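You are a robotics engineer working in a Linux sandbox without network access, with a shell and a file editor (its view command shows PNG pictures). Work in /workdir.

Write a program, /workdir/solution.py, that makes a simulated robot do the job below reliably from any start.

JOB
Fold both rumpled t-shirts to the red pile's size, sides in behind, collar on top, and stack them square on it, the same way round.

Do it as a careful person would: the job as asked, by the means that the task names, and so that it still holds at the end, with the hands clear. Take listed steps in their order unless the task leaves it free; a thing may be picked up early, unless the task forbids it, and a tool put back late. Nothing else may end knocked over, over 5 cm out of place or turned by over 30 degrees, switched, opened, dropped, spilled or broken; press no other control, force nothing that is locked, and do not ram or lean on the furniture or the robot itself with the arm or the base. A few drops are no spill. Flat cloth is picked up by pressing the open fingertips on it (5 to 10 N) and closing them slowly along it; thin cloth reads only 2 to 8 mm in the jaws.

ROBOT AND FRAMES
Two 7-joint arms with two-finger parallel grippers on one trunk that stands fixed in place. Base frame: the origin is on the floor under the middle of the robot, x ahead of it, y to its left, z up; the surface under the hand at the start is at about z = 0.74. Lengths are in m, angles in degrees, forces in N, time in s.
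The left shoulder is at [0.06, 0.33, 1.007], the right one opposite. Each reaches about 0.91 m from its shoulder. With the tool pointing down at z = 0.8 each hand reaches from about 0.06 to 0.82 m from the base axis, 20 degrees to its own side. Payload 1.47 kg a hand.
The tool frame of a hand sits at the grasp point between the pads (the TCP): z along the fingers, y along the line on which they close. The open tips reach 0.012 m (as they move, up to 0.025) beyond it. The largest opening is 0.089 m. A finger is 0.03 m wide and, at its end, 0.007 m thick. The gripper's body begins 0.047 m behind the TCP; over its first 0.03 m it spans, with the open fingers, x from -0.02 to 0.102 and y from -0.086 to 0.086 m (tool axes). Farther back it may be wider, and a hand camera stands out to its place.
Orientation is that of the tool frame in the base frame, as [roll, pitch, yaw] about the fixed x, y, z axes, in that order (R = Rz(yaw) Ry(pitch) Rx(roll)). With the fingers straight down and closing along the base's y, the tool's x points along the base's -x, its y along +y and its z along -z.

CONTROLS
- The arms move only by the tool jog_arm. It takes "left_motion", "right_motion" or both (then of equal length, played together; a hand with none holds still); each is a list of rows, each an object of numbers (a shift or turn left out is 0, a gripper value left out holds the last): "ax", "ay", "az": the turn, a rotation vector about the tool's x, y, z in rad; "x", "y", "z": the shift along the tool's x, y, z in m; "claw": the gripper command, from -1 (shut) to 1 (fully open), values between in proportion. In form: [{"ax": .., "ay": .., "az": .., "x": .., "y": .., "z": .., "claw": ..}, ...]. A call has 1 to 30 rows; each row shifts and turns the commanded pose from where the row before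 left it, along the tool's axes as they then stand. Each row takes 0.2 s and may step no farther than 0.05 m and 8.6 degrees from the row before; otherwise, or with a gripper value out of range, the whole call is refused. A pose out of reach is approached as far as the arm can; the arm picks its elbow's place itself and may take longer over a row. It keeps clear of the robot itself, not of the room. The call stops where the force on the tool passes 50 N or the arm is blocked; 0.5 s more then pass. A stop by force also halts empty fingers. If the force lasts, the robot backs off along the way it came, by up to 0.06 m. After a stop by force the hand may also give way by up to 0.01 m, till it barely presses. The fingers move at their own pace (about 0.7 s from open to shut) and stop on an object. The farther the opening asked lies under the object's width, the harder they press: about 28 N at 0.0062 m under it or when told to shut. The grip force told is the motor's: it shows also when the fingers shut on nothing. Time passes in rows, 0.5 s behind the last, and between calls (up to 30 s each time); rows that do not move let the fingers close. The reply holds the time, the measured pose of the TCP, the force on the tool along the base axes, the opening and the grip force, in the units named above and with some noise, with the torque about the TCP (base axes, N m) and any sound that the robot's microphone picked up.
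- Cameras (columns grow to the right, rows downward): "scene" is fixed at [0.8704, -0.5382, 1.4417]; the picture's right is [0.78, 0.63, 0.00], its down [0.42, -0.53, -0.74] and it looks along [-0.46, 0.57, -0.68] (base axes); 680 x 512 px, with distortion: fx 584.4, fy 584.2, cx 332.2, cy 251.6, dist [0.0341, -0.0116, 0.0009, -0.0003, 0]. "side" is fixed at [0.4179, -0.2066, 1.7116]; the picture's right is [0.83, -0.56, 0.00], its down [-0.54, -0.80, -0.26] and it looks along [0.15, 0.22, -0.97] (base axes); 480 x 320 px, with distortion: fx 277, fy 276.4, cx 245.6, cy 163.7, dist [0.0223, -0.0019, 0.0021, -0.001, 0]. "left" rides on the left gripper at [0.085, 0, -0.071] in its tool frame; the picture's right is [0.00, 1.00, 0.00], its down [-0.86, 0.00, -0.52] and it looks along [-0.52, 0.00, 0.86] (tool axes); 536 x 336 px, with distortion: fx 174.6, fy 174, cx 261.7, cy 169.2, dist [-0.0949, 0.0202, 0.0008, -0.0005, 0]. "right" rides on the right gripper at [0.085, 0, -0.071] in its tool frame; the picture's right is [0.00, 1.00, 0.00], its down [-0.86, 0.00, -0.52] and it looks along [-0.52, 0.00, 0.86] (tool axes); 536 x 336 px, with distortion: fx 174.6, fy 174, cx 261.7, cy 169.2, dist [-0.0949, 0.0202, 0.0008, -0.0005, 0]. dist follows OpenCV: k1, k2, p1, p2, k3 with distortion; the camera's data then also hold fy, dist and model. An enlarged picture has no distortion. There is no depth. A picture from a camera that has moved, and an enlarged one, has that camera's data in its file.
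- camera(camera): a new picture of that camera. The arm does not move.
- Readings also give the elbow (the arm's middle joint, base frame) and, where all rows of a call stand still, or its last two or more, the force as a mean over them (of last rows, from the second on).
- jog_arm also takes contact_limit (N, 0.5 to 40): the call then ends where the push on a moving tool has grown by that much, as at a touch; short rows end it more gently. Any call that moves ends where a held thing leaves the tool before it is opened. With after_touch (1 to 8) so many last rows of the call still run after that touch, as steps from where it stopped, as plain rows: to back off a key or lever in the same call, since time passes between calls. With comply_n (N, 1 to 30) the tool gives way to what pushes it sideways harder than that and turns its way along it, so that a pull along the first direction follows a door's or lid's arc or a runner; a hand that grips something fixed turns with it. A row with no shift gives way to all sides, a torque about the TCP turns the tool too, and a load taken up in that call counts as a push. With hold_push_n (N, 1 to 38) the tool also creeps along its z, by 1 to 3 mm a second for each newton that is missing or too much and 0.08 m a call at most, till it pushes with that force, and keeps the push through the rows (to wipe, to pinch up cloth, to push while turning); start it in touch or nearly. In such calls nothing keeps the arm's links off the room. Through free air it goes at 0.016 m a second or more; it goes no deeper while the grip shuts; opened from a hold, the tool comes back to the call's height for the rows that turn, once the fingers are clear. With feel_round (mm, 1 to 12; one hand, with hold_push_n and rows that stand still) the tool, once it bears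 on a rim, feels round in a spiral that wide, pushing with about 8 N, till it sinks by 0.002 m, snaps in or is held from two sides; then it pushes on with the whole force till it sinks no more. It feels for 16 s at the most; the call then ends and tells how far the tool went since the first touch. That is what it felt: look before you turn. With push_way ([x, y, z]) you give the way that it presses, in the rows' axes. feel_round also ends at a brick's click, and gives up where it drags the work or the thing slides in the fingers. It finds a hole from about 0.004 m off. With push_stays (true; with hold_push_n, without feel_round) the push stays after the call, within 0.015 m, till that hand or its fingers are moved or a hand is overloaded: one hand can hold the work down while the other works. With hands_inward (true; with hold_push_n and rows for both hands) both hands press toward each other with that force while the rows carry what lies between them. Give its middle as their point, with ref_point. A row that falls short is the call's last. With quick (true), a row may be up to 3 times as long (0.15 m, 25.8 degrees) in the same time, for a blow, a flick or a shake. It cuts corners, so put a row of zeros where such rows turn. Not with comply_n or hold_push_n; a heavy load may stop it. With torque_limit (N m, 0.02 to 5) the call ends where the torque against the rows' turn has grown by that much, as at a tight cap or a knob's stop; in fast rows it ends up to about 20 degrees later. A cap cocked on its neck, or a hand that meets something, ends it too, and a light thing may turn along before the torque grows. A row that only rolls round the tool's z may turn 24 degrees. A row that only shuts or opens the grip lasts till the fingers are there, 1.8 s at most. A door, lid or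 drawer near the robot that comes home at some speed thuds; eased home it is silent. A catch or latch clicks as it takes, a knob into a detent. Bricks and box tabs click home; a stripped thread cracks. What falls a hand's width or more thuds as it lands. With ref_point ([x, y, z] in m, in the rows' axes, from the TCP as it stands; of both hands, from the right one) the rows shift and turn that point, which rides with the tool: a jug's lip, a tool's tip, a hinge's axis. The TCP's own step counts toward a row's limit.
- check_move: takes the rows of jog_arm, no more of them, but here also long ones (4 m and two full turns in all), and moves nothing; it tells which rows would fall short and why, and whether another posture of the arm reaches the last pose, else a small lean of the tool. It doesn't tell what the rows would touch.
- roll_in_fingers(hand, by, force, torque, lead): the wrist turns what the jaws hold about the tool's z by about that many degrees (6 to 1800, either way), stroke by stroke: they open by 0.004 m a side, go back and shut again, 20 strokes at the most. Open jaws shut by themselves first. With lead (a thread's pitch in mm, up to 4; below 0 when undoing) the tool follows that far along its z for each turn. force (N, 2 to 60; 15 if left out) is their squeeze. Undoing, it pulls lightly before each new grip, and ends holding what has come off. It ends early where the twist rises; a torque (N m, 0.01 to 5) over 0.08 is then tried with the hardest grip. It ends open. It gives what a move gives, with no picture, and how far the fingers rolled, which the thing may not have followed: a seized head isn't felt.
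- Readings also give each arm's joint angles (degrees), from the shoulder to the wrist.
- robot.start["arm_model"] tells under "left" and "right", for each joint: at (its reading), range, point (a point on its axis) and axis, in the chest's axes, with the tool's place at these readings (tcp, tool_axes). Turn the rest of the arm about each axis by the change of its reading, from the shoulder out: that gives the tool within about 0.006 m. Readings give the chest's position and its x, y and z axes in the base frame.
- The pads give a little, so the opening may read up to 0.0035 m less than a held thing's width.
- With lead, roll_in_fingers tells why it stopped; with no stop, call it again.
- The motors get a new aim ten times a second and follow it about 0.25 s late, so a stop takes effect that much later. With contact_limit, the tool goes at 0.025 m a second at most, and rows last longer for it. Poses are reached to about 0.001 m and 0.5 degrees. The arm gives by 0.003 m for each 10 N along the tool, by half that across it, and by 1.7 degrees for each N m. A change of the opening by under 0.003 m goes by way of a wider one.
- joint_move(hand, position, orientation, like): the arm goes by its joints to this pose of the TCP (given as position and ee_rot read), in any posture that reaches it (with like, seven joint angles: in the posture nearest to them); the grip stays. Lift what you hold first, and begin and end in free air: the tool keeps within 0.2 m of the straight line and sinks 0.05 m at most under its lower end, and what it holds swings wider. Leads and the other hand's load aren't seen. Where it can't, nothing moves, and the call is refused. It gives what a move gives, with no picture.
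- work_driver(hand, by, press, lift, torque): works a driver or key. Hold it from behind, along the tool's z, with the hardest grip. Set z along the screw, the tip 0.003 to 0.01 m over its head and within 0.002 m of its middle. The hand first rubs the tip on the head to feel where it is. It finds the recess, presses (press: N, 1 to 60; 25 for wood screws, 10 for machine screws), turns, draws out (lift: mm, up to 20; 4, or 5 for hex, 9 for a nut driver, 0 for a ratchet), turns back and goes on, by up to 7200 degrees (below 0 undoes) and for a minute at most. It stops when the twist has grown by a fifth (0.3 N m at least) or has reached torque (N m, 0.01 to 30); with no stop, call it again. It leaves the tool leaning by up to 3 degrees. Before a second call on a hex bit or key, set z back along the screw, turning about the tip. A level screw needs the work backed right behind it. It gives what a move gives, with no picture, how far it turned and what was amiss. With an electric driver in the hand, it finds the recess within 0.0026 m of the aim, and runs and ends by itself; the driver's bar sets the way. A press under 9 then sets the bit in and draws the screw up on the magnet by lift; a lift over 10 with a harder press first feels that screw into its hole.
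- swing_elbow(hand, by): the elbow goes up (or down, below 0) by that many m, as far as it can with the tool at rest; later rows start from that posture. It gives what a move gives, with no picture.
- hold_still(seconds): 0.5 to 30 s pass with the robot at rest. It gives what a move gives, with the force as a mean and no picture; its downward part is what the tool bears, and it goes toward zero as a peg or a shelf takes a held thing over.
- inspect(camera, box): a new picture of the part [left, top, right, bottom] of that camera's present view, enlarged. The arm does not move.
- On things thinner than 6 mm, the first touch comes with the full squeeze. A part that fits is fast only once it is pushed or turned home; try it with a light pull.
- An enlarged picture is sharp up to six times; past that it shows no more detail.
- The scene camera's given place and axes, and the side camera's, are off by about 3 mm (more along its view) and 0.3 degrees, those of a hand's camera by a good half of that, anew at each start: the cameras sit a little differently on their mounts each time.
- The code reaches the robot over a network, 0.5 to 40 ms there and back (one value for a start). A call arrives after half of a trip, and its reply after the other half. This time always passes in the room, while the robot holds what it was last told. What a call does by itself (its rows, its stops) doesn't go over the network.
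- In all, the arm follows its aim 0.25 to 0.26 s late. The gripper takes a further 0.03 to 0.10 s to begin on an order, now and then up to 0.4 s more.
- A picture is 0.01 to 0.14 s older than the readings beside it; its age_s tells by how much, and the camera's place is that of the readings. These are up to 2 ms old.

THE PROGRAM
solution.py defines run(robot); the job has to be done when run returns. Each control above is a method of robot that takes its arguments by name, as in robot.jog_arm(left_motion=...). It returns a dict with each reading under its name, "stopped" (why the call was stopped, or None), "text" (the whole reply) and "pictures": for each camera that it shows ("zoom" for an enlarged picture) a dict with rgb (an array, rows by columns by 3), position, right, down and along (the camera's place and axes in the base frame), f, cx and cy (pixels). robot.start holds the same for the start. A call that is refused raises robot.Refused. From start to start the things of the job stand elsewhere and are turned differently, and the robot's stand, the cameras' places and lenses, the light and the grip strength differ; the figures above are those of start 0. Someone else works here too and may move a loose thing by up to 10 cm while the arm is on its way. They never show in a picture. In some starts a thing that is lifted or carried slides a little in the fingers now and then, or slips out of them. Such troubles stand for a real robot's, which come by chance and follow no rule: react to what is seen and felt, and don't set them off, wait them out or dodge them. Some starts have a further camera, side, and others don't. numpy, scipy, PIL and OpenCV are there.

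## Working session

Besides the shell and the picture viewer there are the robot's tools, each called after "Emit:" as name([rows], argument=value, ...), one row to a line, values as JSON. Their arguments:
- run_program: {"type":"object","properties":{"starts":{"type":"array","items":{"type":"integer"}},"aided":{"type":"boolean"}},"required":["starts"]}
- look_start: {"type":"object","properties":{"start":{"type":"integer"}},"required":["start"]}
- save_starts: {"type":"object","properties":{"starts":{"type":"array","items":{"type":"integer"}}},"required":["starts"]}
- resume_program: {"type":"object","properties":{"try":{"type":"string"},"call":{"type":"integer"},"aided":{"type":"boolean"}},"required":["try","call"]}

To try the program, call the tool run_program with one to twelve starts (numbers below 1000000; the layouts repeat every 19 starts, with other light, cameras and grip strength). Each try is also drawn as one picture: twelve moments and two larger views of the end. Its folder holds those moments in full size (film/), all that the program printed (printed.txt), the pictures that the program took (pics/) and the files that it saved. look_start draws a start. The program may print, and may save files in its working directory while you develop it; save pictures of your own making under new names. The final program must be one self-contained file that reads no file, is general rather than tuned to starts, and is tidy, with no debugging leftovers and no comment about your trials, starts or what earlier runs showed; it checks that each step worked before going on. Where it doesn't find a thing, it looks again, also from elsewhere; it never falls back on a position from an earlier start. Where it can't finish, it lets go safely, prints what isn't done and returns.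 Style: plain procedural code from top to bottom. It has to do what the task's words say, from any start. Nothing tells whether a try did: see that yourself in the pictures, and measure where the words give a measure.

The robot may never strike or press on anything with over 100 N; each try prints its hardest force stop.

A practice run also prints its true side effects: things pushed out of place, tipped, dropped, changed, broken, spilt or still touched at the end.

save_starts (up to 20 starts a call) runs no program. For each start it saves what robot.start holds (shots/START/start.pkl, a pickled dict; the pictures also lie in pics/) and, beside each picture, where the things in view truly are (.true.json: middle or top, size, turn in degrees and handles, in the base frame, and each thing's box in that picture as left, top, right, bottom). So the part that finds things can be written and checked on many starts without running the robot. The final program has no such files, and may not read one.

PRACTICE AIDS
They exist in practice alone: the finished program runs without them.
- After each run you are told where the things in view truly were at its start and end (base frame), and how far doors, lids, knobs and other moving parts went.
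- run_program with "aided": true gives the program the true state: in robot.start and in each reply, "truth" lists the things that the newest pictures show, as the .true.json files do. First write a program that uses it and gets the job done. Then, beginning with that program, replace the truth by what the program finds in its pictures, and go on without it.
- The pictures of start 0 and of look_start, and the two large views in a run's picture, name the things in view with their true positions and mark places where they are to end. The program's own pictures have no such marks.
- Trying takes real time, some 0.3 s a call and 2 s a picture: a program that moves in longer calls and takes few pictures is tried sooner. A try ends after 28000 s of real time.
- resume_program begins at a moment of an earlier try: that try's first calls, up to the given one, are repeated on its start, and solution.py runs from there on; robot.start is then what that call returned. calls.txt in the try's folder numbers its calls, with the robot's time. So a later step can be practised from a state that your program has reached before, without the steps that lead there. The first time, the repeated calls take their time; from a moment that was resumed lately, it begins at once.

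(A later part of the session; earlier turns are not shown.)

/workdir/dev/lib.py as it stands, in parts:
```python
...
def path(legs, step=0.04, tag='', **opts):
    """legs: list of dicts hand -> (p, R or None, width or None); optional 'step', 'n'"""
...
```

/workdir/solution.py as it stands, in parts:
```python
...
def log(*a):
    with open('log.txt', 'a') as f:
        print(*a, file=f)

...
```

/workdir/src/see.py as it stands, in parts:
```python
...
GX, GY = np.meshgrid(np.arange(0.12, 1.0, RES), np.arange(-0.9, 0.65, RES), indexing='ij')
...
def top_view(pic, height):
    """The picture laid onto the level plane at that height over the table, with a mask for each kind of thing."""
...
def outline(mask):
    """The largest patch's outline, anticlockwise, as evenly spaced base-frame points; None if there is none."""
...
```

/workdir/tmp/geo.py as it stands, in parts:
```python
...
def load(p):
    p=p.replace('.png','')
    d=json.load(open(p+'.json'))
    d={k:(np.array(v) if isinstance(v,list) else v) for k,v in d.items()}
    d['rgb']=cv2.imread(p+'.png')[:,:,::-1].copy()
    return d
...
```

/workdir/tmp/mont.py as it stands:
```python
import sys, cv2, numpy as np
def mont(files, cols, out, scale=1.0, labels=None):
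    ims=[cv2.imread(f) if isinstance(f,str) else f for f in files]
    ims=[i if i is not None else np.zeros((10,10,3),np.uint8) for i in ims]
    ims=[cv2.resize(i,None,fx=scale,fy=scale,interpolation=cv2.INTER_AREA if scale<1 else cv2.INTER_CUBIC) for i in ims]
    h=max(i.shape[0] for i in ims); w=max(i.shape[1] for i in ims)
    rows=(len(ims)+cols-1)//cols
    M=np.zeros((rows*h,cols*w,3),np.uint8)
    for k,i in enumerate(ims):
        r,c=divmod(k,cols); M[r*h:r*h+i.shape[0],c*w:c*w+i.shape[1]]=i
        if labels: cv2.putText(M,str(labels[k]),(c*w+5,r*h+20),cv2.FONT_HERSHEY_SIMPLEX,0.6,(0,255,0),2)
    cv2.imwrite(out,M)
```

View /workdir/tmp/b.png

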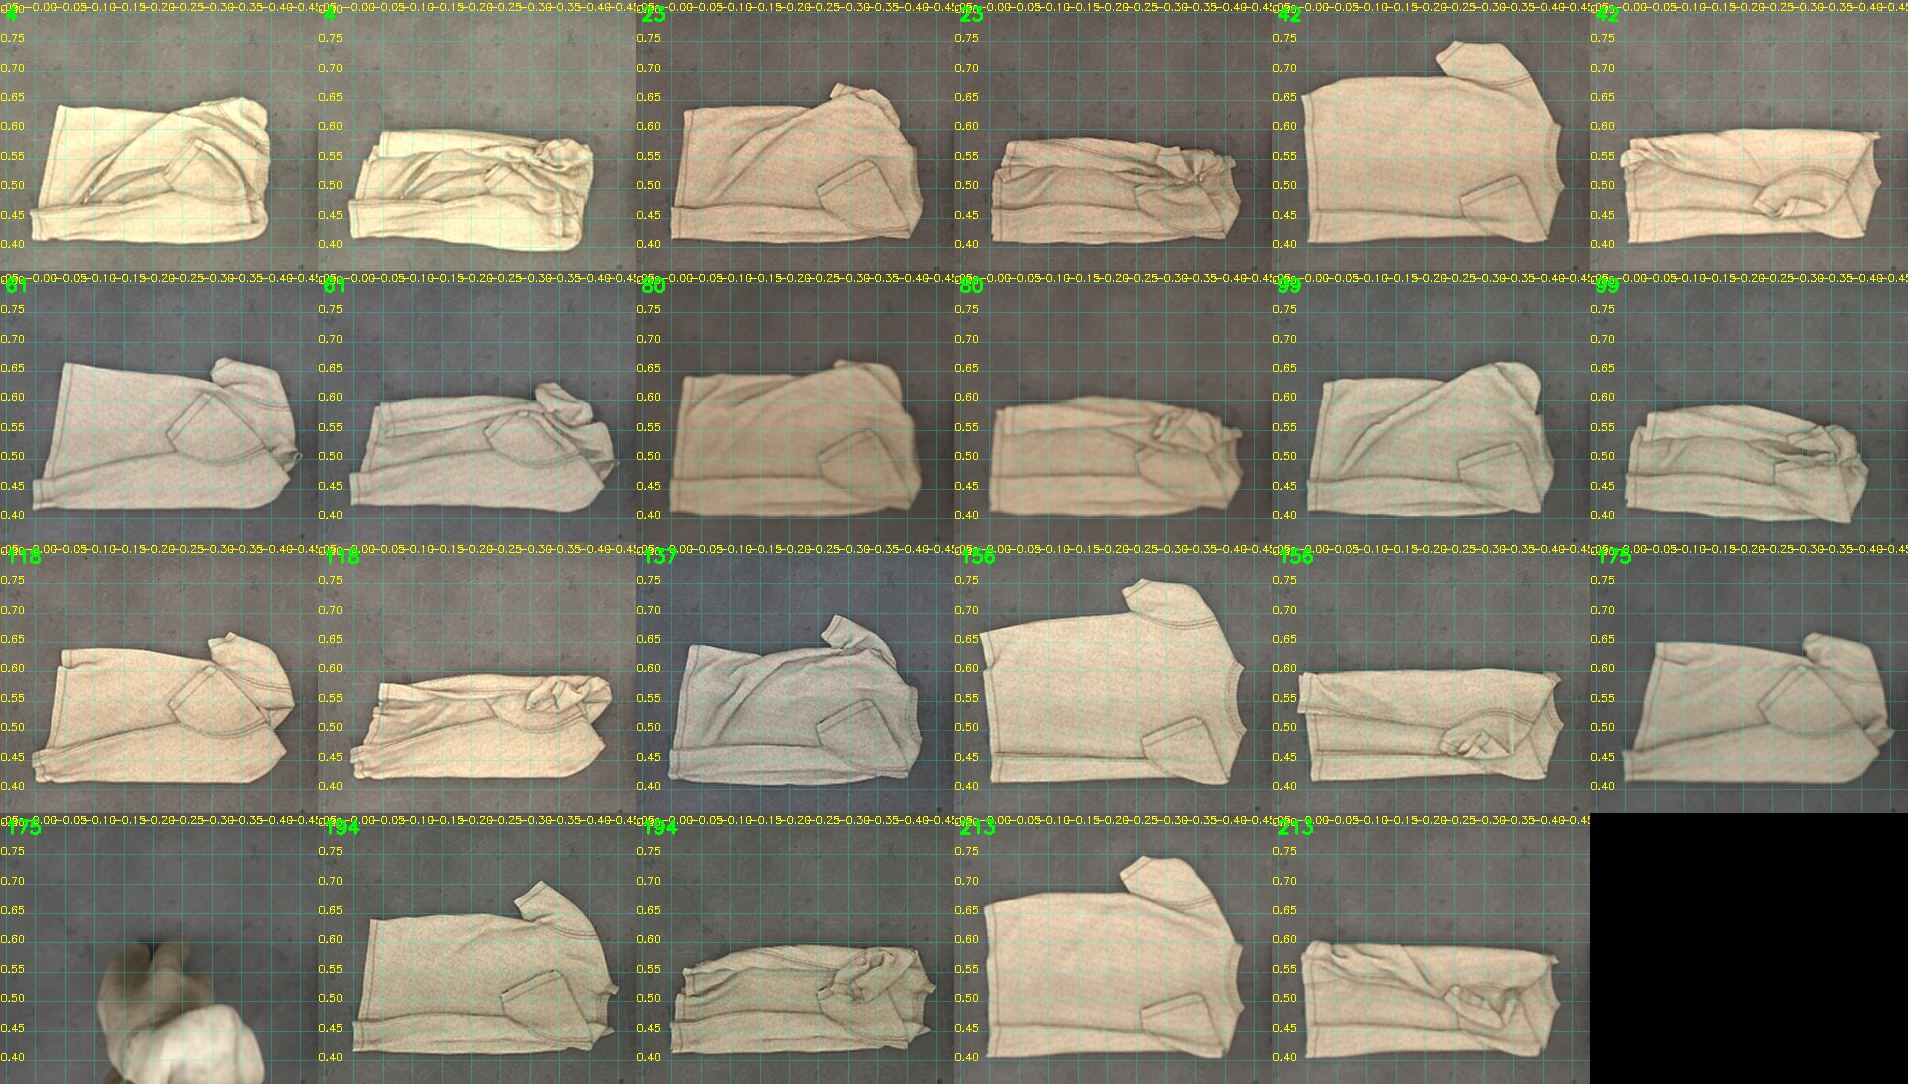

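View /workdir/tmp/a.png

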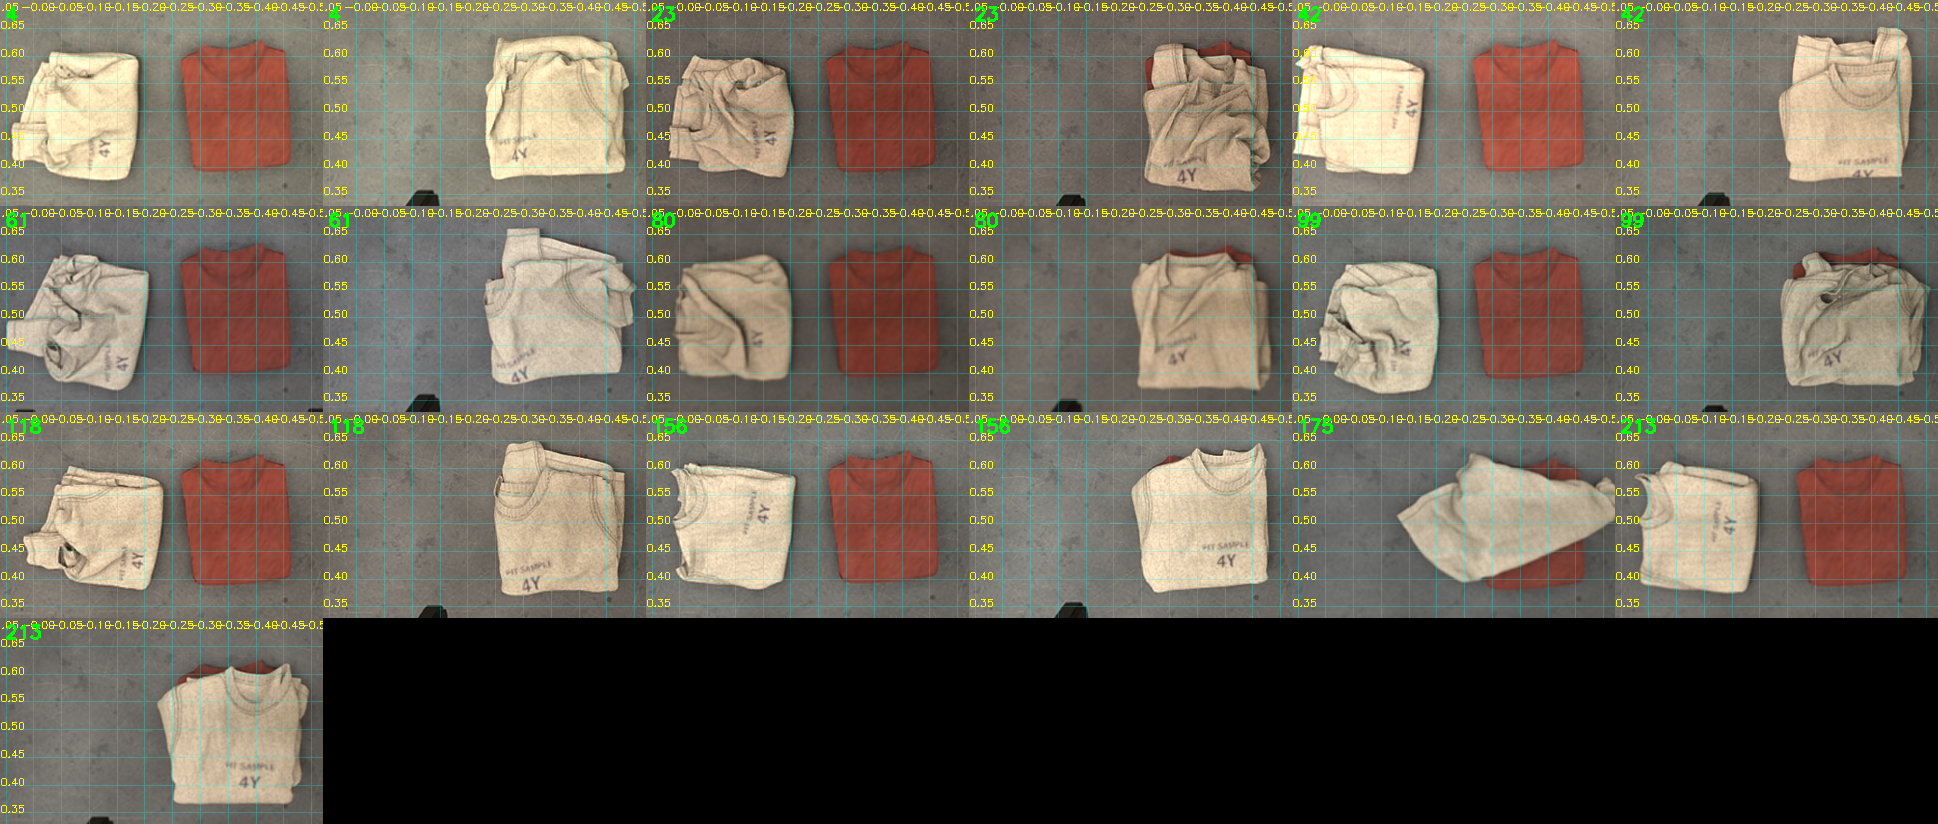

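```bash
cd /workdir; cat > tmp/t3.py <<'E'
import sys,glob; sys.path.insert(0,'/workdir/tmp'); sys.path.insert(0,'/workdir/src')
from geo import load, mont
from see import *
rs=sorted(glob.glob('/workdir/runs/01[12]_*'),key=lambda s:int(s.split('start')[-1]))
for r in rs:
    pic=load(r+'/pics/004_right.png'); v=top_view(pic,0.0)
    band=abs(GY[0]-pic['position'][1])<0.12
    prof=np.percentile(v['light'][:,band],30,axis=1); x=GX[:,0]
    step=prof[6:]-prof[:-6]; xs=x[3:-3]; ok=xs<0.55
    level=np.median(v['light'][v['seen']&(GX>0.5)&(abs(GY+0.2)<0.3)])
    dark=np.flatnonzero((prof<level-0.6)&(x<0.6))
    b=outline(v['basket']|v['yellow']); v2=top_view(load(r+'/pics/005_left.png'),0.05); b2=outline(v2['basket']|v2['yellow'])
    pr=outline(top_view(load(sorted(glob.glob(r+'/pics/*zoom.png'))[2]),0.042)['red']); (px,py),sz,t=cv2.minAreaRect(pr.astype('f4'))
    c=outline(top_view(pic,0.005)['cream'])
    print(r.split('start')[-1],'edge %.3f (%.3f; step %.2f) basket y %.3f rim %.3f  pile %.3f %.3f left %.3f gap %.3f cream y %.2f %.2f'%(x[dark[-1]],xs[ok][np.argmax(step[ok])],step[ok].max(),b[:,1].min(),b2[:,1].min(),px,py,pr[:,1].max(),b2[:,1].min()-pr[:,1].max(),c[:,1].min(),c[:,1].max()))
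E
python3 tmp/t3.py
```

```text
0 edge 0.392 (0.450; step 0.50) basket y 0.051 rim 0.060  pile 0.614 -0.574 left -0.483 gap 0.543 cream y -0.43 -0.07
1 edge 0.243 (0.242; step 1.21) basket y 0.262 rim 0.219  pile 0.464 -0.528 left -0.437 gap 0.655 cream y -0.36 -0.01
2 edge 0.194 (0.194; step 1.29) basket y 0.203 rim 0.177  pile 0.414 -0.527 left -0.434 gap 0.610 cream y -0.90 0.53
3 edge 0.240 (0.240; step 1.34) basket y 0.150 rim 0.117  pile 0.464 -0.577 left -0.485 gap 0.601 cream y -0.42 -0.06
4 edge 0.297 (0.296; step 1.34) basket y 0.150 rim 0.120  pile 0.516 -0.576 left -0.485 gap 0.604 cream y -0.42 -0.12
5 edge 0.294 (0.294; step 1.41) basket y 0.127 rim 0.100  pile 0.515 -0.574 left -0.482 gap 0.582 cream y -0.44 -0.08
6 edge 0.198 (0.198; step 1.36) basket y 0.063 rim 0.046  pile 0.418 -0.624 left -0.533 gap 0.579 cream y -0.90 0.54
7 edge 0.296 (0.296; step 1.48) basket y 0.151 rim 0.127  pile 0.515 -0.577 left -0.486 gap 0.613 cream y -0.45 -0.10
8 edge 0.197 (0.195; step 1.31) basket y 0.144 rim 0.109  pile 0.417 -0.574 left -0.485 gap 0.594 cream y -0.90 0.52
9 edge 0.194 (0.194; step 1.33) basket y 0.223 rim 0.187  pile 0.414 -0.476 left -0.384 gap 0.571 cream y -0.85 0.54
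10 edge 0.197 (0.197; step 1.30) basket y 0.126 rim 0.087  pile 0.419 -0.624 left -0.533 gap 0.619 cream y -0.90 0.50
11 edge 0.395 (0.398; step 0.57) basket y 0.171 rim 0.124  pile 0.616 -0.577 left -0.486 gap 0.610 cream y -0.42 -0.07
12 edge 0.345 (0.345; step 0.95) basket y 0.190 rim 0.165  pile 0.564 -0.528 left -0.437 gap 0.602 cream y -0.38 -0.03
13 edge 0.299 (0.299; step 1.56) basket y 0.072 rim 0.057  pile 0.517 -0.626 left -0.536 gap 0.592 cream y -0.47 -0.12
14 edge 0.296 (0.296; step 1.30) basket y 0.127 rim 0.100  pile 0.516 -0.525 left -0.435 gap 0.535 cream y -0.37 -0.02
15 edge 0.195 (0.195; step 1.38) basket y 0.079 rim 0.072  pile 0.417 -0.578 left -0.488 gap 0.559 cream y -0.90 0.50
16 edge 0.198 (0.198; step 1.29) basket y 0.240 rim 0.195  pile 0.417 -0.524 left -0.434 gap 0.628 cream y -0.90 0.53
17 edge 0.200 (0.198; step 1.39) basket y 0.106 rim 0.079  pile 0.419 -0.625 left -0.534 gap 0.613 cream y -0.90 0.53
18 edge 0.200 (0.198; step 1.20) basket y 0.048 rim 0.039  pile 0.418 -0.578 left -0.486 gap 0.525 cream y -0.90 0.52
19 edge 0.396 (0.398; step 0.58) basket y 0.049 rim 0.058  pile 0.617 -0.574 left -0.483 gap 0.541 cream y -0.43 -0.07
38 edge 0.393 (0.396; step 0.48) basket y 0.049 rim 0.058  pile 0.615 -0.576 left -0.485 gap 0.543 cream y -0.43 -0.07
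57 edge 0.395 (0.450; step 0.42) basket y 0.081 rim 0.055  pile 0.615 -0.577 left -0.486 gap 0.541 cream y -0.43 -0.15
```

```bash
cd /workdir; cat > src/main.py <<'E'
"""Folds the cream and the yellow t-shirt and stacks them on the red pile.

Each shirt is hung up by the line on which one side is to be folded and laid face down, which
flattens it and folds that side behind. The other side is folded in on the table and the collar end
is folded over onto the hem. The pile is slid to where both hands reach, the folded shirt is laid on
it, and the pile is slid back.

A hand's "spot" is [x, y, height of the fingertips over the table, yaw, lean toward x, lean toward y].
At yaw 0 the fingers close along the base's y and the hand's camera is on the far side.
"""
import cv2
import numpy as np
from scipy.spatial.transform import Rotation
from scipy.stats import theilslopes

TABLE = 0.74
BASKET_FLOOR = 0.005
BASKET_RIM = 0.05
PILE_HEIGHT = 0.042
LAYER = 0.012               # what a folded shirt adds to the pile
SHIRT_LENGTH = 0.43
SHIRTS = {'cream': (0.55, -0.2), 'yellow': (0.55, 0.25)}    # where to look first

HANDS = ('left', 'right')
SHOULDER = {'left': np.array([0.06, 0.33, 1.007]), 'right': np.array([0.06, -0.33, 1.007])}
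PARKED = {'left': [0.5, 0.28, 0.29, -45, 0, 0], 'right': [0.5, -0.42, 0.29, 0, 0, 0]}
OPEN = 0.089
HOVER = 0.13

RES = 0.0015                # cell size of the top views
GX, GY = np.meshgrid(np.arange(0.1, 1.0, RES), np.arange(-0.9, 0.7, RES), indexing='ij')

readings = {}


class Setback(Exception):
    """A step did not go as planned."""


# ---------------------------------------------------------------- plane geometry

def unit(degrees):
    return np.array([np.cos(np.radians(degrees)), np.sin(np.radians(degrees))])


def heading(vector):
    return np.degrees(np.arctan2(vector[1], vector[0]))


def wrap(degrees):
    return (degrees + 180) % 360 - 180


def turned(points, degrees):
    return np.asarray(points) @ np.array([unit(degrees), unit(degrees + 90)])


def middle(ring):
    moments = cv2.moments(ring.astype('f4'))
    return np.array([moments['m10'], moments['m01']]) / moments['m00']


def farthest(points, degrees):
    if len(points) == 0:
        raise Setback('the outline is not that of a shirt')
    return points[np.argmax(points @ unit(degrees))]


def x_range(ring, y):
    cut = ring[abs(ring[:, 1] - y) < 0.005]
    return farthest(cut, 180)[0], farthest(cut, 0)[0]


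def y_range(ring, x):
    cut = ring[abs(ring[:, 0] - x) < 0.005]
    return farthest(cut, -90)[1], farthest(cut, 90)[1]


# ---------------------------------------------------------------- reading pictures

def project(picture, points):
    """Column and row of base-frame points, and whether they show clear of the hand's own fingers."""
    offset = points - picture['position']
    depth = np.maximum(offset @ picture['along'], 1e-3)
    x, y = offset @ picture['right'] / depth, offset @ picture['down'] / depth
    r2 = np.minimum(x * x + y * y, 4)
    seen = (r2 < 4) & ((y < 0.15) | ((abs(x) < 0.32) & (y < 0.55)))
    if 'dist' in picture:
        k1, k2, p1, p2, k3 = picture['dist']
        gain = 1 + k1 * r2 + k2 * r2 ** 2 + k3 * r2 ** 3
        x, y = (x * gain + 2 * p1 * x * y + p2 * (r2 + 2 * x * x),
                y * gain + p1 * (r2 + 2 * y * y) + 2 * p2 * x * y)
    u, v = picture['f'] * x + picture['cx'], picture.get('fy', picture['f']) * y + picture['cy']
    rows, columns = picture['rgb'].shape[:2]
    return u, v, seen & (u >= 0) & (u <= columns - 1) & (v >= 0) & (v <= rows - 1)


def top_view(picture, height):
    """The picture laid onto the level plane at that height, with a mask for each kind of thing."""
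    u, v, seen = project(picture, np.stack([GX, GY, np.full_like(GX, TABLE + height)], -1))
    rgb = cv2.remap(picture['rgb'].astype('f4'), u.astype('f4'), v.astype('f4'), cv2.INTER_LINEAR,
                    borderMode=cv2.BORDER_REPLICATE)
    r, g, b = cv2.split(cv2.GaussianBlur(rgb, (0, 0), 0.8) + 4)
    view = {'height': height, 'seen': seen, 'light': np.log(r), 'warmth': np.log(r) + 2.5 * np.log(r / b)}
    view['rgb'] = rgb  #D
    view['red'] = seen & (r > 1.65 * g) & (r > 35)
    view['basket'] = seen & (b > 1.3 * r) & (b > 30)
    view['yellow'] = seen & (b < 0.62 * g) & (r > 55) & ~view['red']
    plain = seen & ~(view['red'] | view['basket'] | view['yellow'])
    around = plain & (GX > 0.4) & (GY < 0.4)
    table = np.percentile(view['warmth'][around], 20) if around.any() else np.inf
    view['cream'] = plain & (((view['warmth'] > table + 0.68) & (r > 60)) | (g > 240))
    return view


def outline(view, kinds, near):
    """The outline of the patch of these kinds nearest to a place, anticlockwise and evenly spaced, or None."""
    mask = np.any([view[kind] for kind in kinds], 0).astype('u1')
    mask = cv2.morphologyEx(cv2.morphologyEx(mask, cv2.MORPH_CLOSE, np.ones((3, 3))), cv2.MORPH_OPEN, np.ones((4, 4)))
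    rings = []
    for contour in cv2.findContours(mask, cv2.RETR_EXTERNAL, cv2.CHAIN_APPROX_NONE)[0]:
        if 0.015 < cv2.contourArea(contour) * RES ** 2 < 0.2:
            columns, rows = contour[:, 0].T
            rings.append(np.c_[GX[rows, columns], GY[rows, columns]])
    if not rings:
        return None
    ring = min(rings, key=lambda r: np.linalg.norm(middle(r) - near))
    ring = (np.roll(ring, 1, 0) + ring + np.roll(ring, -1, 0)) / 3
    if cv2.contourArea(ring.astype('f4'), True) < 0:
        ring = ring[::-1]
    ring = np.vstack([ring, ring[:1]])
    run_length = np.r_[0, np.cumsum(np.linalg.norm(np.diff(ring, axis=0), axis=1))]
    at = np.arange(0, run_length[-1], RES)
    return np.c_[np.interp(at, run_length, ring[:, 0]), np.interp(at, run_length, ring[:, 1])]


def sample(image, corner, along, across, first, second):
    """The part of a top view that lies these two ranges of distance along and across from a corner."""
    s, t = np.meshgrid(np.arange(*first, RES), np.arange(*second, RES), indexing='ij')
    cells = ((corner + s[..., None] * along + t[..., None] * across - [GX[0, 0], GY[0, 0]]) / RES).astype('f4')
    return cv2.remap(image.astype('f4'), cells[..., 1], cells[..., 0], cv2.INTER_LINEAR)


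def bends(ring, arm):
    """How sharply the outline turns at each point, in degrees; outward corners are positive."""
    n = round(arm / RES)
    return wrap(heading((np.roll(ring, -n, 0) - ring).T) - heading((ring - np.roll(ring, n, 0)).T))


def straight_run(ring, start, way):
    """Direction and length of the straight piece of outline that begins at that index."""
    edge = ring[(start + way * np.arange(4, 170)) % len(ring)]
    n = 12
    while n < len(edge) and abs((edge[:n] - edge[0]) @ unit(heading(edge[n] - edge[0]) + 90)).max() < 0.004:
        n += 2
    return unit(heading(edge[max(n - 8, 10)] - edge[0])), (n + 2) * RES


def stitch_depth(view, corner, along, inward):
    """How much darker than its surroundings the darkest line is that runs just inside an edge."""
    profile = sample(view['light'], corner, along, inward, (0.025, 0.085), (0.004, 0.034)).mean(0)
    return (np.minimum(profile[:-6], profile[6:]) - profile[3:-3]).max()


def hem_corners(view, ring):
    """Square corners where a stitched edge meets a plain one, as (place, way of the hem, way of the side), best first."""
    bend = bends(ring, 0.024)
    found = []
    for i in np.flatnonzero((bend > 60) & (bend >= np.max([np.roll(bend, k) for k in range(-12, 13)], 0))):
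        ways, lengths = zip(straight_run(ring, i, 1), straight_run(ring, i, -1))
        if abs(ways[0] @ ways[1]) < 0.4:
            stitch = [stitch_depth(view, ring[i], ways[k], ways[1 - k]) for k in (0, 1)]
            k = int(np.argmax(stitch))
            score = 2 * min(lengths[k], 0.14) + min(lengths[1 - k], 0.14) + 2 * min(stitch[k] - stitch[1 - k], 0.04)
            found.append((score, ring[i], ways[k], ways[1 - k]))
    return [corner[1:] for corner in sorted(found, key=lambda corner: -corner[0])]


def rumpled_holds(view, ring):
    """The two ends, on hem and shoulder, of the fold line of a rumpled shirt's flattest side."""
    for corner, hem, side in hem_corners(view, ring):
        sense = np.sign(wrap(heading(hem) - heading(side)))
        up = unit(heading(side + turned(hem, -90 * sense)))
        inward = turned(up, 90 * sense)
        rise, depth = (ring - corner) @ up, (ring - corner) @ inward
        top = (depth > 0) & (depth < 0.16) & (rise > 0.28)
        if not top.any():
            continue
        collar_tip = np.argmax(np.where(top, ring @ turned(up, -10 * sense), -np.inf))
        line = depth[collar_tip] - 0.037 if depth[collar_tip] > 0.085 else 0.065
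        shoulder = top & (abs(depth - line) < 0.005)
        if shoulder.any():
            return corner + 0.057 * hem + 0.014 * up, corner + line * inward + (rise[shoulder].max() - 0.02) * up
    raise Setback('no hem corner shows')


def squared(ring):
    """The turn of a laid-out shirt's near edge, and its outline turned so that this edge runs along y."""
    low, high = ring[:, 1].min(), ring[:, 1].max()
    ys = low + (high - low) * np.linspace(0.18, 0.9, 12)
    turn = -np.degrees(np.arctan(theilslopes([x_range(ring, y)[0] for y in ys], ys)[0]))
    return turn, turned(ring, -turn)


def laid_parts(view, ring):
    """The landmarks of a shirt laid out with its collar to the right and its folded side near, in its squared frame."""
    turn, flat = squared(ring)
    top, bottom = flat[:, 1].min(), flat[:, 1].max()
    near, far = np.median([x_range(flat, bottom - back) for back in np.linspace(0.05, 0.18, 6)], 0)
    near_tip = farthest(flat[flat[:, 0] < near + 0.095], -100)
    far_tip = farthest(flat[abs(flat[:, 0] - near_tip[0] - 0.11) < 0.04], -80)
    collar = (near_tip + far_tip) / 2
    chest = sample(view['warmth'], turned(collar, turn), unit(turn), unit(turn + 90), (-0.05, 0.05), (0.09, 0.21))
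    parts = {'turn': turn, 'flat': flat, 'near': near, 'collar': collar, 'far_tip': far_tip,
             'hem_corner': farthest(flat, 55), 'cuff': farthest(flat[flat[:, 1] < top + 0.25], -15),
             'face_up': np.mean(chest < np.median(chest) - 0.3) > 0.012}
    parts['neat'] = (bottom - top > 0.39 and 0.2 < far - near < 0.28 and 0.06 < collar[0] - near < 0.12
                     and far_tip[0] - near_tip[0] > 0.08 and abs(far_tip[1] - near_tip[1]) < 0.03)
    print('   laid: turn %.1f length %.3f width %.3f near %.3f hem %.3f tips' % (turn, bottom - top, far - near, near, bottom), np.round([near_tip - [near, top], far_tip - [near, top]], 3).tolist(), 'cuff', np.round(parts['cuff'] - [near, top], 3), 'print %.4f %.4f' % (np.mean(chest < np.median(chest) - 0.3), np.mean(chest < np.median(chest) - 0.45)), 'neat', parts['neat'])  #D
    return parts


def table_edge(picture):
    view = top_view(picture, 0)
    below = abs(GY[0] - picture['position'][1]) < 0.12
    table = np.median(view['light'][view['seen'] & (GX > 0.5) & (abs(GY - picture['position'][1]) < 0.3)])
    dark = (np.percentile(view['light'][:, below], 30, axis=1) < table - 0.6) & (GX[:, 0] < 0.5)
    return GX[dark, 0].max(initial=GX[0, 0])


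def turn_between(earlier, later):
    """By how many degrees an outline has turned."""
    profiles = []
    for ring in (earlier, later):
        spokes = ring - middle(ring)
        profiles.append(np.interp(np.arange(360), heading(spokes.T), np.linalg.norm(spokes, axis=1), period=360))
    return min(range(-40, 41), key=lambda turn: abs(np.roll(profiles[0], turn) - profiles[1]).mean())


# ---------------------------------------------------------------- moving the arms

def command(robot, name, **arguments):
    reply = getattr(robot, name)(**arguments)
    readings.update(reply)
    dev_log(name, arguments, reply)  #D
    return reply


def tool_pose(spot):
    x, y, height, yaw, lean_x, lean_y = spot
    upright = Rotation.from_euler('yz', [180, yaw - 180], degrees=True)
    axes = (Rotation.from_rotvec(np.radians([lean_y, -lean_x, 0])) * upright).as_matrix()
    return np.array([x, y, TABLE + height + 0.01 * abs(axes[2, 0])]) - 0.025 * axes[:, 2], axes


def spot_of(hand):
    axes = Rotation.from_euler('xyz', readings[hand + '_ee_rot'], degrees=True).as_matrix()
    lean = unit(heading(axes[:, 2])) * np.degrees(np.arccos(min(-axes[2, 2], 1)))
    yaw = heading(Rotation.from_rotvec(np.radians([-lean[1], lean[0], 0])).apply(axes[:, 0]))
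    x, y, z = readings[hand + '_position'] + 0.025 * axes[:, 2]
    return np.array([x, y, z - TABLE - 0.01 * abs(axes[2, 0]), yaw, *lean])


def shifted(spot, x=0.0, y=0.0, height=0.0):
    return np.add(spot, [x, y, height, 0, 0, 0])


def reaches(hand, spot):
    """Whether the arm's wrist can be where this spot needs it, with a little to spare."""
    lean = np.radians(np.hypot(spot[4], spot[5]))
    fingers = np.array([*unit(heading(spot[4:])) * np.sin(lean), -np.cos(lean)])
    wrist = np.array([spot[0], spot[1], TABLE + spot[2]]) - 0.272 * fingers - SHOULDER[hand]
    along = wrist @ fingers
    return np.hypot(along, np.linalg.norm(wrist - along * fingers) - 0.075) < 0.638


def within_reach(hand, spot):
    """The spot, with the fingers leaning outward as far as the arm needs."""
    outward = unit(heading(spot[:2] - SHOULDER[hand][:2]))
    for extra in range(56):
        leaning = np.add(spot, [0, 0, 0, 0, *extra * outward])
        if reaches(hand, leaning):
            return leaning
    raise Setback('the %s hand does not reach to %s' % (hand, np.round(spot[:2], 2)))


def pinch_spot(hand, point, floor, yaw, least_lean=0):
    """The reachable spot nearest to that yaw and to upright at which both fingertips touch the floor."""
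    choices = [(lean + abs(turn), [*point, floor, yaw + turn, *lean * unit(yaw + turn)])
               for turn in range(-70, 71, 5) for lean in range(least_lean, 54, 2)]
    for _, spot in sorted(choices):
        if reaches(hand, spot):
            return np.array(spot)
    raise Setback('the %s hand does not reach to %s' % (hand, np.round(point, 2)))


def jog_rows(start, goal, count):
    poses = [tool_pose(spot) for spot in np.linspace(start, goal, count + 1)]
    return np.array([[*axes.T @ (after - before), *Rotation.from_matrix(axes.T @ next_axes).as_rotvec()]
                     for (before, axes), (after, next_axes) in zip(poses, poses[1:])])


def move(robot, *legs, step=0.04, **options):
    """Goes through the legs, each a spot for one or both hands and perhaps an opening and a least number of rows.

    Tells whether a contact limit ended the move.
    """
    at = {hand: spot_of(hand) for hand in HANDS if any(hand in leg for leg in legs)}
    motion = {hand: [] for hand in at}
    for leg in legs:
        goal = {hand: within_reach(hand, np.array(leg[hand], float)) if hand in leg else at[hand] for hand in at}
        count = max(leg.get('rows', 1), *(int(np.linalg.norm((goal[hand] - at[hand])[:3]) / step) for hand in at))
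        while True:
            rows = {hand: jog_rows(at[hand], goal[hand], count) for hand in at}
            shift, turn = np.linalg.norm(np.vstack(list(rows.values())).reshape(-1, 2, 3), axis=2).max(0)
            if shift <= step and turn <= 0.145:
                break
            count += 1
        claw = {'claw': 2 * leg['opening'] / OPEN - 1} if 'opening' in leg else {}
        for hand in at:
            motion[hand] += [dict(zip(('x', 'y', 'z', 'ax', 'ay', 'az'), row), **claw) for row in rows[hand].tolist()]
        at = goal
    for first in range(0, max(map(len, motion.values())), 30):
        reply = command(robot, 'jog_arm', **{hand + '_motion': motion[hand][first:first + 30] for hand in at}, **options)
        if reply['stopped'] and 'contact_limit' in options:
            return True
        if reply['stopped']:
            raise Setback(reply['stopped'])
    for hand in at:
        if np.linalg.norm((spot_of(hand) - at[hand])[:3]) > 0.02:
            raise Setback('the %s hand fell short' % hand)
    return False


def fly(robot, hand, spot):
    """Takes an empty hand through free air to a spot, with the elbow up."""
    if np.allclose(spot_of(hand), spot, atol=[0.004] * 3 + [2] * 3):
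        return
    position, axes = tool_pose(within_reach(hand, np.array(spot, float)))
    side = 1 if hand == 'left' else -1
    bearing = heading(position - SHOULDER[hand])
    posture = np.array([-side * bearing, 10, 0, 90, 0, 80, wrap(side * (spot[3] - bearing))])
    try:
        reply = command(robot, 'joint_move', hand=hand, position=position.tolist(), like=posture.tolist(),
                        orientation=Rotation.from_matrix(axes).as_euler('xyz', degrees=True).tolist())
    except robot.Refused as why:
        print('   refused', hand, np.round(spot, 2), why)  #D
        move(robot, {hand: spot})
        return
    if reply['stopped']:
        raise Setback(reply['stopped'])


def holding(hand):
    return 0.0008 < readings[hand + '_width'] < 0.02


def pinch(robot, spots, opening):
    """Presses the open fingertips on the cloth and closes them along it."""
    def raised(height, **more):
        return dict({hand: shifted(spot, height=height) for hand, spot in spots.items()}, **more)
    move(robot, raised(0.035, opening=opening), raised(0.008), raised(0, rows=2))
    for _ in range(3):
        light = [hand for hand in spots if readings[hand + '_contact_force'][2] < 3]
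        if not light:
            break
        spots = {hand: shifted(spot, height=-0.0015 * (hand in light)) for hand, spot in spots.items()}
        move(robot, raised(0))
    move(robot, raised(0.002, opening=0))
    for hand in spots:
        if not holding(hand):
            raise Setback('the %s hand missed the cloth' % hand)


def let_go(robot):
    """Lowers whatever is held, opens both hands and takes them up and apart."""
    at = {hand: spot_of(hand) for hand in HANDS}
    low = {hand: shifted(at[hand], height=min(0.1 - at[hand][2], 0.015) if holding(hand) else 0.015) for hand in HANDS}
    high = {hand: shifted(low[hand], height=max(0.18 - low[hand][2], 0)) for hand in HANDS}
    for leg in (low, {'left': low['left'], 'right': low['right'], 'opening': 0.04}, dict(high, opening=OPEN)):
        try:
            move(robot, leg)
        except Setback:
            continue


# ---------------------------------------------------------------- looking

def take_picture(robot, hand):
    return command(robot, 'camera', camera=hand)['pictures'][hand]


def look(robot, centre):
    """A picture of a place from high above, by the hand on that side; the other hand is parked."""
    hand, other = HANDS if centre[1] > 0.12 else HANDS[::-1]
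    lean = np.clip(13.5 + heading([0.57, centre[0] - 0.56]), 0, 22)
    fly(robot, other, PARKED[other])
    fly(robot, hand, [0.5, np.clip(centre[1], -0.58, 0.25), 0.455, 0, lean, 0])
    return hand, take_picture(robot, hand)


def find(robot, kinds, height, expected):
    """An enlarged top view of a thing and its outline; looks from elsewhere if it is not where it is expected."""
    for centre in (expected, (0.6, -0.2), (0.5, 0.25), (0.5, -0.5), (0.4, -0.2)):
        hand, picture = look(robot, centre)
        ring = outline(top_view(picture, height), kinds, expected)
        if ring is not None and np.linalg.norm((middle(ring) - centre) * [1, 0.5]) > 0.05:
            hand, picture = look(robot, middle(ring))
            ring = outline(top_view(picture, height), kinds, middle(ring))
        if ring is None:
            continue
        u, v, _ = project(picture, np.c_[ring, np.full(len(ring), TABLE + height)])
        box = np.clip([u.min() - 22, v.min() - 22, u.max() + 22, v.max() + 22], 0, picture['rgb'].shape[1::-1] * 2)
        view = top_view(command(robot, 'inspect', camera=hand, box=box.astype(int).tolist())['pictures']['zoom'], height)
        ring = outline(view, kinds, middle(ring))
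        if ring is not None:
            return view, ring
    raise Setback('the %s thing is nowhere to be seen' % kinds[-1])


def drift(robot, hand, view, point):
    """How far the place under a hovering hand has shifted since an earlier view of it."""
    now = top_view(take_picture(robot, hand), view['height'])
    patch, seen = (sample(now[key], point, unit(0), unit(90), (-0.07, 0.07), (-0.07, 0.07)) for key in ('light', 'seen'))
    field = sample(view['light'], point, unit(0), unit(90), (-0.1, 0.1), (-0.1, 0.1))
    match = np.nan_to_num(cv2.matchTemplate(field, patch, cv2.TM_CCOEFF_NORMED, mask=(seen > 0.99).astype('f4')))
    shifts = 0.03 - RES * np.indices(match.shape).reshape(2, -1).T
    best = np.argmax(match.ravel() - np.linalg.norm(shifts, axis=1))
    print('   drift', hand, np.round(point, 3), np.round(shifts[best], 4), 'match %.2f' % match.flat[best])  #D
    if match.flat[best] < 0.7 or abs(shifts[best]).max() > 0.026:
        raise Setback('the thing has moved')
    return shifts[best]


def take_hold(robot, view, spots, opening):
    """Brings the hands over their spots, makes sure that the cloth is still there, and pinches it."""
    for hand in sorted(spots, reverse=True):
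        fly(robot, hand, shifted(spots[hand], height=HOVER))
    watcher = max(spots)
    shift = drift(robot, watcher, view, spots[watcher][:2])
    pinch(robot, {hand: shifted(spot, *shift) for hand, spot in spots.items()}, opening)


def work_area(robot):
    """Where a shirt can be laid out between table edge, basket and pile: the x of its near side and the y of its hem."""
    _, picture = look(robot, (0.55, -0.2))
    edge = table_edge(picture)
    view = top_view(picture, BASKET_RIM)
    basket, pile = outline(view, ('basket', 'yellow'), (0.55, 0.25)), outline(view, ('red', 'cream'), (0.5, -0.6))
    hem = 0.03
    if pile is not None and middle(pile)[1] < -0.4:
        hem = max(hem, pile[:, 1].max() + SHIRT_LENGTH + 0.055)
    if basket is not None:
        hem = min(hem, basket[:, 1].min() - 0.03)
    print('   area: edge %.3f hem %.3f basket %.3f' % (edge, hem, basket[:, 1].min()))  #D
    return {'edge': edge, 'near': max(edge + 0.035, 0.41), 'hem': hem}


# ---------------------------------------------------------------- folding

def hang_up(robot, view, hem, shoulder, floor, area):
    """Lifts the shirt by hem (left hand) and shoulder (right hand) and pulls it taut, collar to the right."""
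    swing = wrap(-90 - heading(shoulder - hem))
    yaw = (heading(shoulder - hem) + 130) % 180 - 130 if abs(swing) < 45 else (heading(shoulder - hem) + 90) % 180 - 90
    points = {'left': hem, 'right': shoulder}
    spots = {hand: pinch_spot(hand, points[hand], floor, yaw) for hand in HANDS}
    if abs(swing) < 45:
        take_hold(robot, view, spots, 0.045)
    else:
        # The nearer hand goes first and steps aside, since the other arm has to pass over it.
        first, second = sorted(HANDS, key=lambda hand: points[hand][0])
        fly(robot, second, PARKED[second])
        take_hold(robot, view, {first: spots[first]}, 0.045)
        aside = points[second] + 0.95 * turned(points[first] - points[second], 30 * np.sign(swing))
        move(robot, {first: shifted(spots[first], height=0.08)},
             {first: [*aside, 0.1, yaw + 30 * np.sign(swing), 0, 15 * np.sign(swing)]})
        take_hold(robot, view, {second: spots[second]}, 0.045)

    left, right = spot_of('left'), spot_of('right')
    centre, line, span = (left + right)[:2] / 2, heading(right - left), min(np.linalg.norm((right - left)[:3]), 0.33)
    goal = np.array([area['near'] + 0.29, area['hem'] - 0.018 - 0.165])
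    yaw += swing
    legs = []
    for part, height in ((0.15, 0.18), (0.5, 0.34), (1, 0.4)):
        half = unit(line + part * wrap(-90 - line)) * (span + part * (0.33 - span)) / 2
        legs.append({hand: [*centre + part * (goal - centre) + side * half, height,
                            *spot[3:] + part * ([yaw, 12, 0] - spot[3:])]
                     for hand, spot, side in (('left', left, -1), ('right', right, 1))})
    move(robot, *legs, step=0.048)
    move(robot, {'right': shifted(spot_of('right'), y=-0.075)}, step=0.004, contact_limit=1.2)
    print('   span %.3f' % np.linalg.norm((spot_of('left') - spot_of('right'))[:3]), readings['left_width'], readings['right_width'])  #D
    dev_shot(robot)  #D
    return yaw


def lay_out(robot, yaw, area):
    """Lays the hanging shirt down toward the robot, so that the held side ends as its near edge."""
    left_y = area['hem'] - 0.018
    right_y = left_y - np.linalg.norm((spot_of('left') - spot_of('right'))[:3]) + 0.004

    def both(left_x, right_x, height, lean=20, **more):
        return dict(left=[area['near'] + left_x, left_y, height, yaw, 25, 0],
                    right=[area['near'] + right_x, right_y + right_x / 80, height, yaw, lean, 0], **more)
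    move(robot, both(0.32, 0.37, 0.36, 25), both(0.3, 0.31, 0.28, 25), both(0.1, 0.1, 0.08), both(0.035, 0.035, 0.018),
         both(0.015, 0.015, 0.012), both(0.011, 0.011, 0.013, opening=0.025, rows=2), both(-0.015, -0.015, 0.04, 15),
         {'left': [0.45, left_y + 0.06, 0.2, yaw * 0.7, 0, 0], 'right': [0.48, right_y, 0.2, yaw * 0.7, 0, 0], 'opening': OPEN})


def spread_face_down(robot, name, area):
    """Hangs and lays the shirt until it lies flat and face down with its near side folded in."""
    expected, laid = SHIRTS[name], False
    for _ in range(7):
        try:
            view, ring = find(robot, (name,), 0.006, expected)
            expected = middle(ring)
            if laid:
                parts = laid_parts(view, ring)
                if parts['neat'] and not parts['face_up']:
                    return view, parts
                dev_stop(robot, name, 'bad', parts)  #D
                flat, hem_x, shoulder_x = parts['flat'], parts['hem_corner'][0] - 0.057, parts['far_tip'][0] + 0.037
                hem, shoulder = turned([[hem_x, y_range(flat, hem_x)[1] - 0.014],
                                        [shoulder_x, y_range(flat, shoulder_x)[0] + 0.02]], parts['turn'])
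            else:
                hem, shoulder = rumpled_holds(view, ring)
            in_basket = sample(view['basket'], hem, unit(0), unit(90), (-0.05, 0.05), (-0.03, 0.03)).mean() > 0.15
            print('  hang', name, np.round(hem, 3), np.round(shoulder, 3), in_basket)  #D
            yaw = hang_up(robot, view, hem, shoulder, BASKET_FLOOR * in_basket, area)
            lay_out(robot, yaw, area)
            expected, laid = (area['near'] + 0.15, area['hem'] - SHIRT_LENGTH / 2), True
        except Setback as setback:
            print('Spreading the %s shirt: %s.' % (name, setback))
            let_go(robot)
    raise Setback('it would not lie flat')


def fold_far_side(robot, view, parts):
    """Folds the far side in by cuff and hem corner, so that the collar ends in the middle."""
    turn = parts['turn']
    fold = parts['near'] + np.clip(2 * (parts['collar'][0] - parts['near']) - 0.008, 0.168, 0.182)
    points = {'left': parts['hem_corner'] + [-0.003, -0.018], 'right': parts['cuff'] + [-0.007, 0.01]}
    take_hold(robot, view, {hand: pinch_spot(hand, turned(points[hand], turn), 0, turn - 90) for hand in HANDS}, 0.03)
    radius = {hand: points[hand][0] - fold - 0.013 for hand in HANDS}

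    def both(out, up, lean, back=0.0, lift=0.005, **more):
        return dict({hand: [*turned([fold + out * radius[hand] - back, points[hand][1]], turn),
                            up * radius[hand] + lift + (0.008 if hand == 'right' else 0), turn - 90, lean, 0]
                     for hand in HANDS}, **more)
    move(robot, both(0.6, 0.68, 0), both(-0.3, 0.77, 25), both(-1, 0, 25, lift=0.014),
         both(-1, 0, 25, 0.004, 0.015, opening=0.025, rows=2), both(-1, 0, 20, 0.03, 0.045), both(-1, 0, 0, 0, 0.18, opening=OPEN))


def fold_in_half(robot, view, ring):
    """Folds the collar end over onto the hem by its two corners."""
    turn, flat = squared(ring)
    near, far = x_range(flat, flat[:, 1].min() + 0.06)
    starts = {'left': np.array([near + 0.018, y_range(flat, near + 0.022)[0] + 0.008]),
              'right': np.array([far - 0.018, y_range(flat, far - 0.022)[0] + 0.008])}
    near, far = x_range(flat, flat[:, 1].max() - 0.045)
    hem = min(y_range(flat, near + 0.02)[1], y_range(flat, far - 0.02)[1]) - 0.012
    ends = {'left': np.array([near + 0.018, hem]), 'right': np.array([far - 0.018, hem])}
    take_hold(robot, view, {'left': pinch_spot('left', turned(starts['left'], turn), 0, turn - 35, 30),
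                            'right': pinch_spot('right', turned(starts['right'], turn), 0, turn)}, 0.04)

    def both(part, height, left_yaw, on=0.0, **more):
        left, right = (turned(starts[hand] + part * (ends[hand] - starts[hand]) + [0, on], turn) for hand in HANDS)
        return dict(left=[*left, height, turn + left_yaw, 14, -25], right=[*right, height, turn, 0, -25 * min(1, 1.5 * part)], **more)
    move(robot, both(0.17, 0.12, -25), both(0.5, 0.17, 0), both(0.83, 0.11, 14), both(1, 0.022, 17),
         both(1, 0.023, 17, 0.004, opening=0.025, rows=2), both(1, 0.065, 17, 0.03),
         {'left': [0.42, hem + 0.13, 0.2, 0, 0, 0], 'right': [0.58, hem - 0.1, 0.2, 0, 0, 0], 'opening': OPEN})


def measure(robot, name, expected, height):
    """A view of a shirt that is being folded, its outline, and its width and length."""
    view, ring = find(robot, (name,), height, expected)
    flat = squared(ring)[1]
    print('   size', name, np.round(np.ptp(flat, axis=0), 3), 'fill %.2f' % (cv2.contourArea(flat.astype('f4')) / np.prod(np.ptp(flat, axis=0))))  #D
    return (view, ring, *np.ptp(flat, axis=0))


def fold_shirt(robot, name, area):
    """Folds a shirt where it lies and returns its outline."""
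    view, parts = spread_face_down(robot, name, area)
    dev_stop(robot, name, 'spread', parts)  #D
    centre = (area['near'] + 0.1, area['hem'] - SHIRT_LENGTH / 2)
    for _ in range(4):
        try:
            fold_far_side(robot, view, parts)
        except Setback as setback:
            print('Folding the side of the %s shirt: %s.' % (name, setback))
            let_go(robot)
        view, ring, width, length = measure(robot, name, centre, 0.008)
        if width < 0.225:
            break
        parts = laid_parts(view, ring)
    else:
        raise Setback('its second side would not fold in')
    for _ in range(4):
        try:
            fold_in_half(robot, view, ring)
        except Setback as setback:
            print('Folding the %s shirt in half: %s.' % (name, setback))
            let_go(robot)
        view, ring, width, length = measure(robot, name, (centre[0], centre[1] + 0.1), 0.012)
        if length < 0.28:
            return ring
    raise Setback('it would not fold in half')


# ---------------------------------------------------------------- stacking

def first_sight_of_pile(robot):
    view, ring = find(robot, ('red',), PILE_HEIGHT, (0.5, -0.55))
    turn = (cv2.minAreaRect(ring.astype('f4'))[2] + 45) % 90 - 45
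    flat = turned(ring, -turn)
    return {'kinds': ('red',), 'height': PILE_HEIGHT, 'view': view, 'ring': ring, 'turn': turn,
            'size': np.ptp(flat, axis=0), 'middle': turned((flat.min(0) + flat.max(0)) / 2, turn)}


def follow_pile(robot, pile, expected):
    """Brings the pile's place and turn up to date by its outline, with whatever lies on it."""
    view, ring = find(robot, pile['kinds'], pile['height'], expected)
    turn = turn_between(pile['ring'], ring)
    pile.update(view=view, ring=ring, turn=pile['turn'] + turn,
                middle=middle(ring) + turned(pile['middle'] - middle(pile['ring']), turn))
    print('   pile', np.round(pile['middle'], 3), '%.1f' % pile['turn'], 'expected', np.round(expected, 3))  #D


def push_pile(robot, pile, goal, goal_turn):
    """One push with the open fingertips, low on the side of the pile that faces away from the goal."""
    side = round(wrap(heading(goal - pile['middle']) - pile['turn']) / 90)
    normal = unit(pile['turn'] + 90 * side)
    way = unit(heading(normal) + np.clip(wrap(heading(goal - pile['middle']) - heading(normal)), -32, 32))
    behind = way * (pile['size'][1 if side % 2 else 0] / 2 + 0.012) / (way @ normal)
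    touch, end = pile['middle'] - behind, pile['middle'] + way * ((goal - pile['middle']) @ normal) / (way @ normal) - behind
    yaw = 90 * (side % 2)
    lean = normal * (10 if side in (0, 1) else 20)

    def spot(point, height, turn):
        return [*point, height, yaw + turn, *lean]
    start = touch - 0.04 * normal
    fly(robot, 'right', spot(start, HOVER + 0.02, pile['turn']))
    if np.linalg.norm(drift(robot, 'right', pile['view'], touch)) > 0.018:
        raise Setback('the pile has moved')
    move(robot, {'right': spot(start, 0.08, pile['turn'])})
    if move(robot, {'right': spot(start, -0.003, pile['turn'])}, contact_limit=4):
        raise Setback('something is in the way beside the pile')
    move(robot, {'right': spot(touch, -0.003, pile['turn'])}, {'right': spot(end, -0.003, goal_turn)}, step=0.02)
    move(robot, {'right': spot(end - 0.035 * normal, 0, goal_turn)}, {'right': spot(end - 0.035 * normal, 0.16, goal_turn)})


def slide_pile(robot, pile, goal, goal_turn):
    for _ in range(5):
        if np.linalg.norm(pile['middle'] - goal) < 0.02:
            return
        try:
            push_pile(robot, pile, goal, goal_turn)
            expected = goal
        except Setback as setback:
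            print('Sliding the pile: %s.' % setback)
            let_go(robot)
            expected = pile['middle']
        follow_pile(robot, pile, expected)
    if np.linalg.norm(pile['middle'] - goal) > 0.035:
        raise Setback('the pile would not slide into place')


def lay_on_pile(robot, view, ring, pile):
    """Lifts the folded shirt by the corners of its fold and lays it on the pile, collar away from the robot."""
    turn, flat = squared(ring)
    near, far = x_range(flat, flat[:, 1].min() + 0.04)
    left = np.array([near + 0.018, y_range(flat, near + 0.022)[0] + 0.01])
    right = np.array([far - 0.018, y_range(flat, far - 0.022)[0] + 0.01])
    length, half = flat[:, 1].max() - (left[1] + right[1]) / 2, np.linalg.norm(right - left) / 2
    take_hold(robot, view, {'left': pinch_spot('left', turned(left, turn), 0.001, turn, 24),
                            'right': pinch_spot('right', turned(right, turn), 0.001, turn)}, 0.05)

    def both(point, height, yaw, left_lean, right_lean, **more):
        return dict(left=[*point - half * unit(yaw), height, yaw, *left_lean],
                    right=[*point + half * unit(yaw), height, yaw, *right_lean], **more)
    held = turned((left + right) / 2, turn)
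    away, yaw, top = unit(pile['turn']), pile['turn'] - 90, pile['height']
    fold = pile['middle'] - away * (length - 0.01) / 2
    move(robot, both(held + [0, 0.03], 0.1, turn, (20, -20), (0, 0)),
         both(held + [0.02, 0.1], 0.2, -25, (12, -25), (0, 5)),
         both(held + [0.04, 0.1], top + length + 0.02, -60, (5, -22), (5, 5)),
         both(fold + away * (length + 0.005), top + length + 0.015, yaw, (10, -20), (15, 5)))
    dev_shot(robot)  #D
    move(robot, both(fold + away * length * 0.97, top + length - 0.035, yaw, (20, -20), (20, 5)),
         both(fold + away * length * 0.4, top + length * 0.48, yaw, (22, -20), (22, 5)),
         both(fold + away * 0.008, top + 0.015, yaw, (22, -20), (20, 5)),
         both(fold + away * 0.004, top + 0.016, yaw, (22, -20), (20, 5), opening=0.035, rows=2),
         both(fold - away * 0.025, top + 0.055, yaw, (22, -20), (15, 5)),
         {'left': [0.42, fold[1] + 0.3, 0.25, -60, 0, 0], 'right': [0.48, fold[1] - 0.09, 0.25, -60, 0, 0], 'opening': OPEN})


def stack_shirt(robot, name, ring, pile, area):
    follow_pile(robot, pile, pile['middle'])
    home = pile['middle'], pile['turn']
    try:
        slide_pile(robot, pile, np.array([max(0.49, area['edge'] + 0.12), ring[:, 1].min() - 0.165]), 0)
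        view, ring = find(robot, (name,), 0.012, middle(ring))
        lay_on_pile(robot, view, ring, pile)
        pile.update(kinds=pile['kinds'] + (name,), height=pile['height'] + LAYER)
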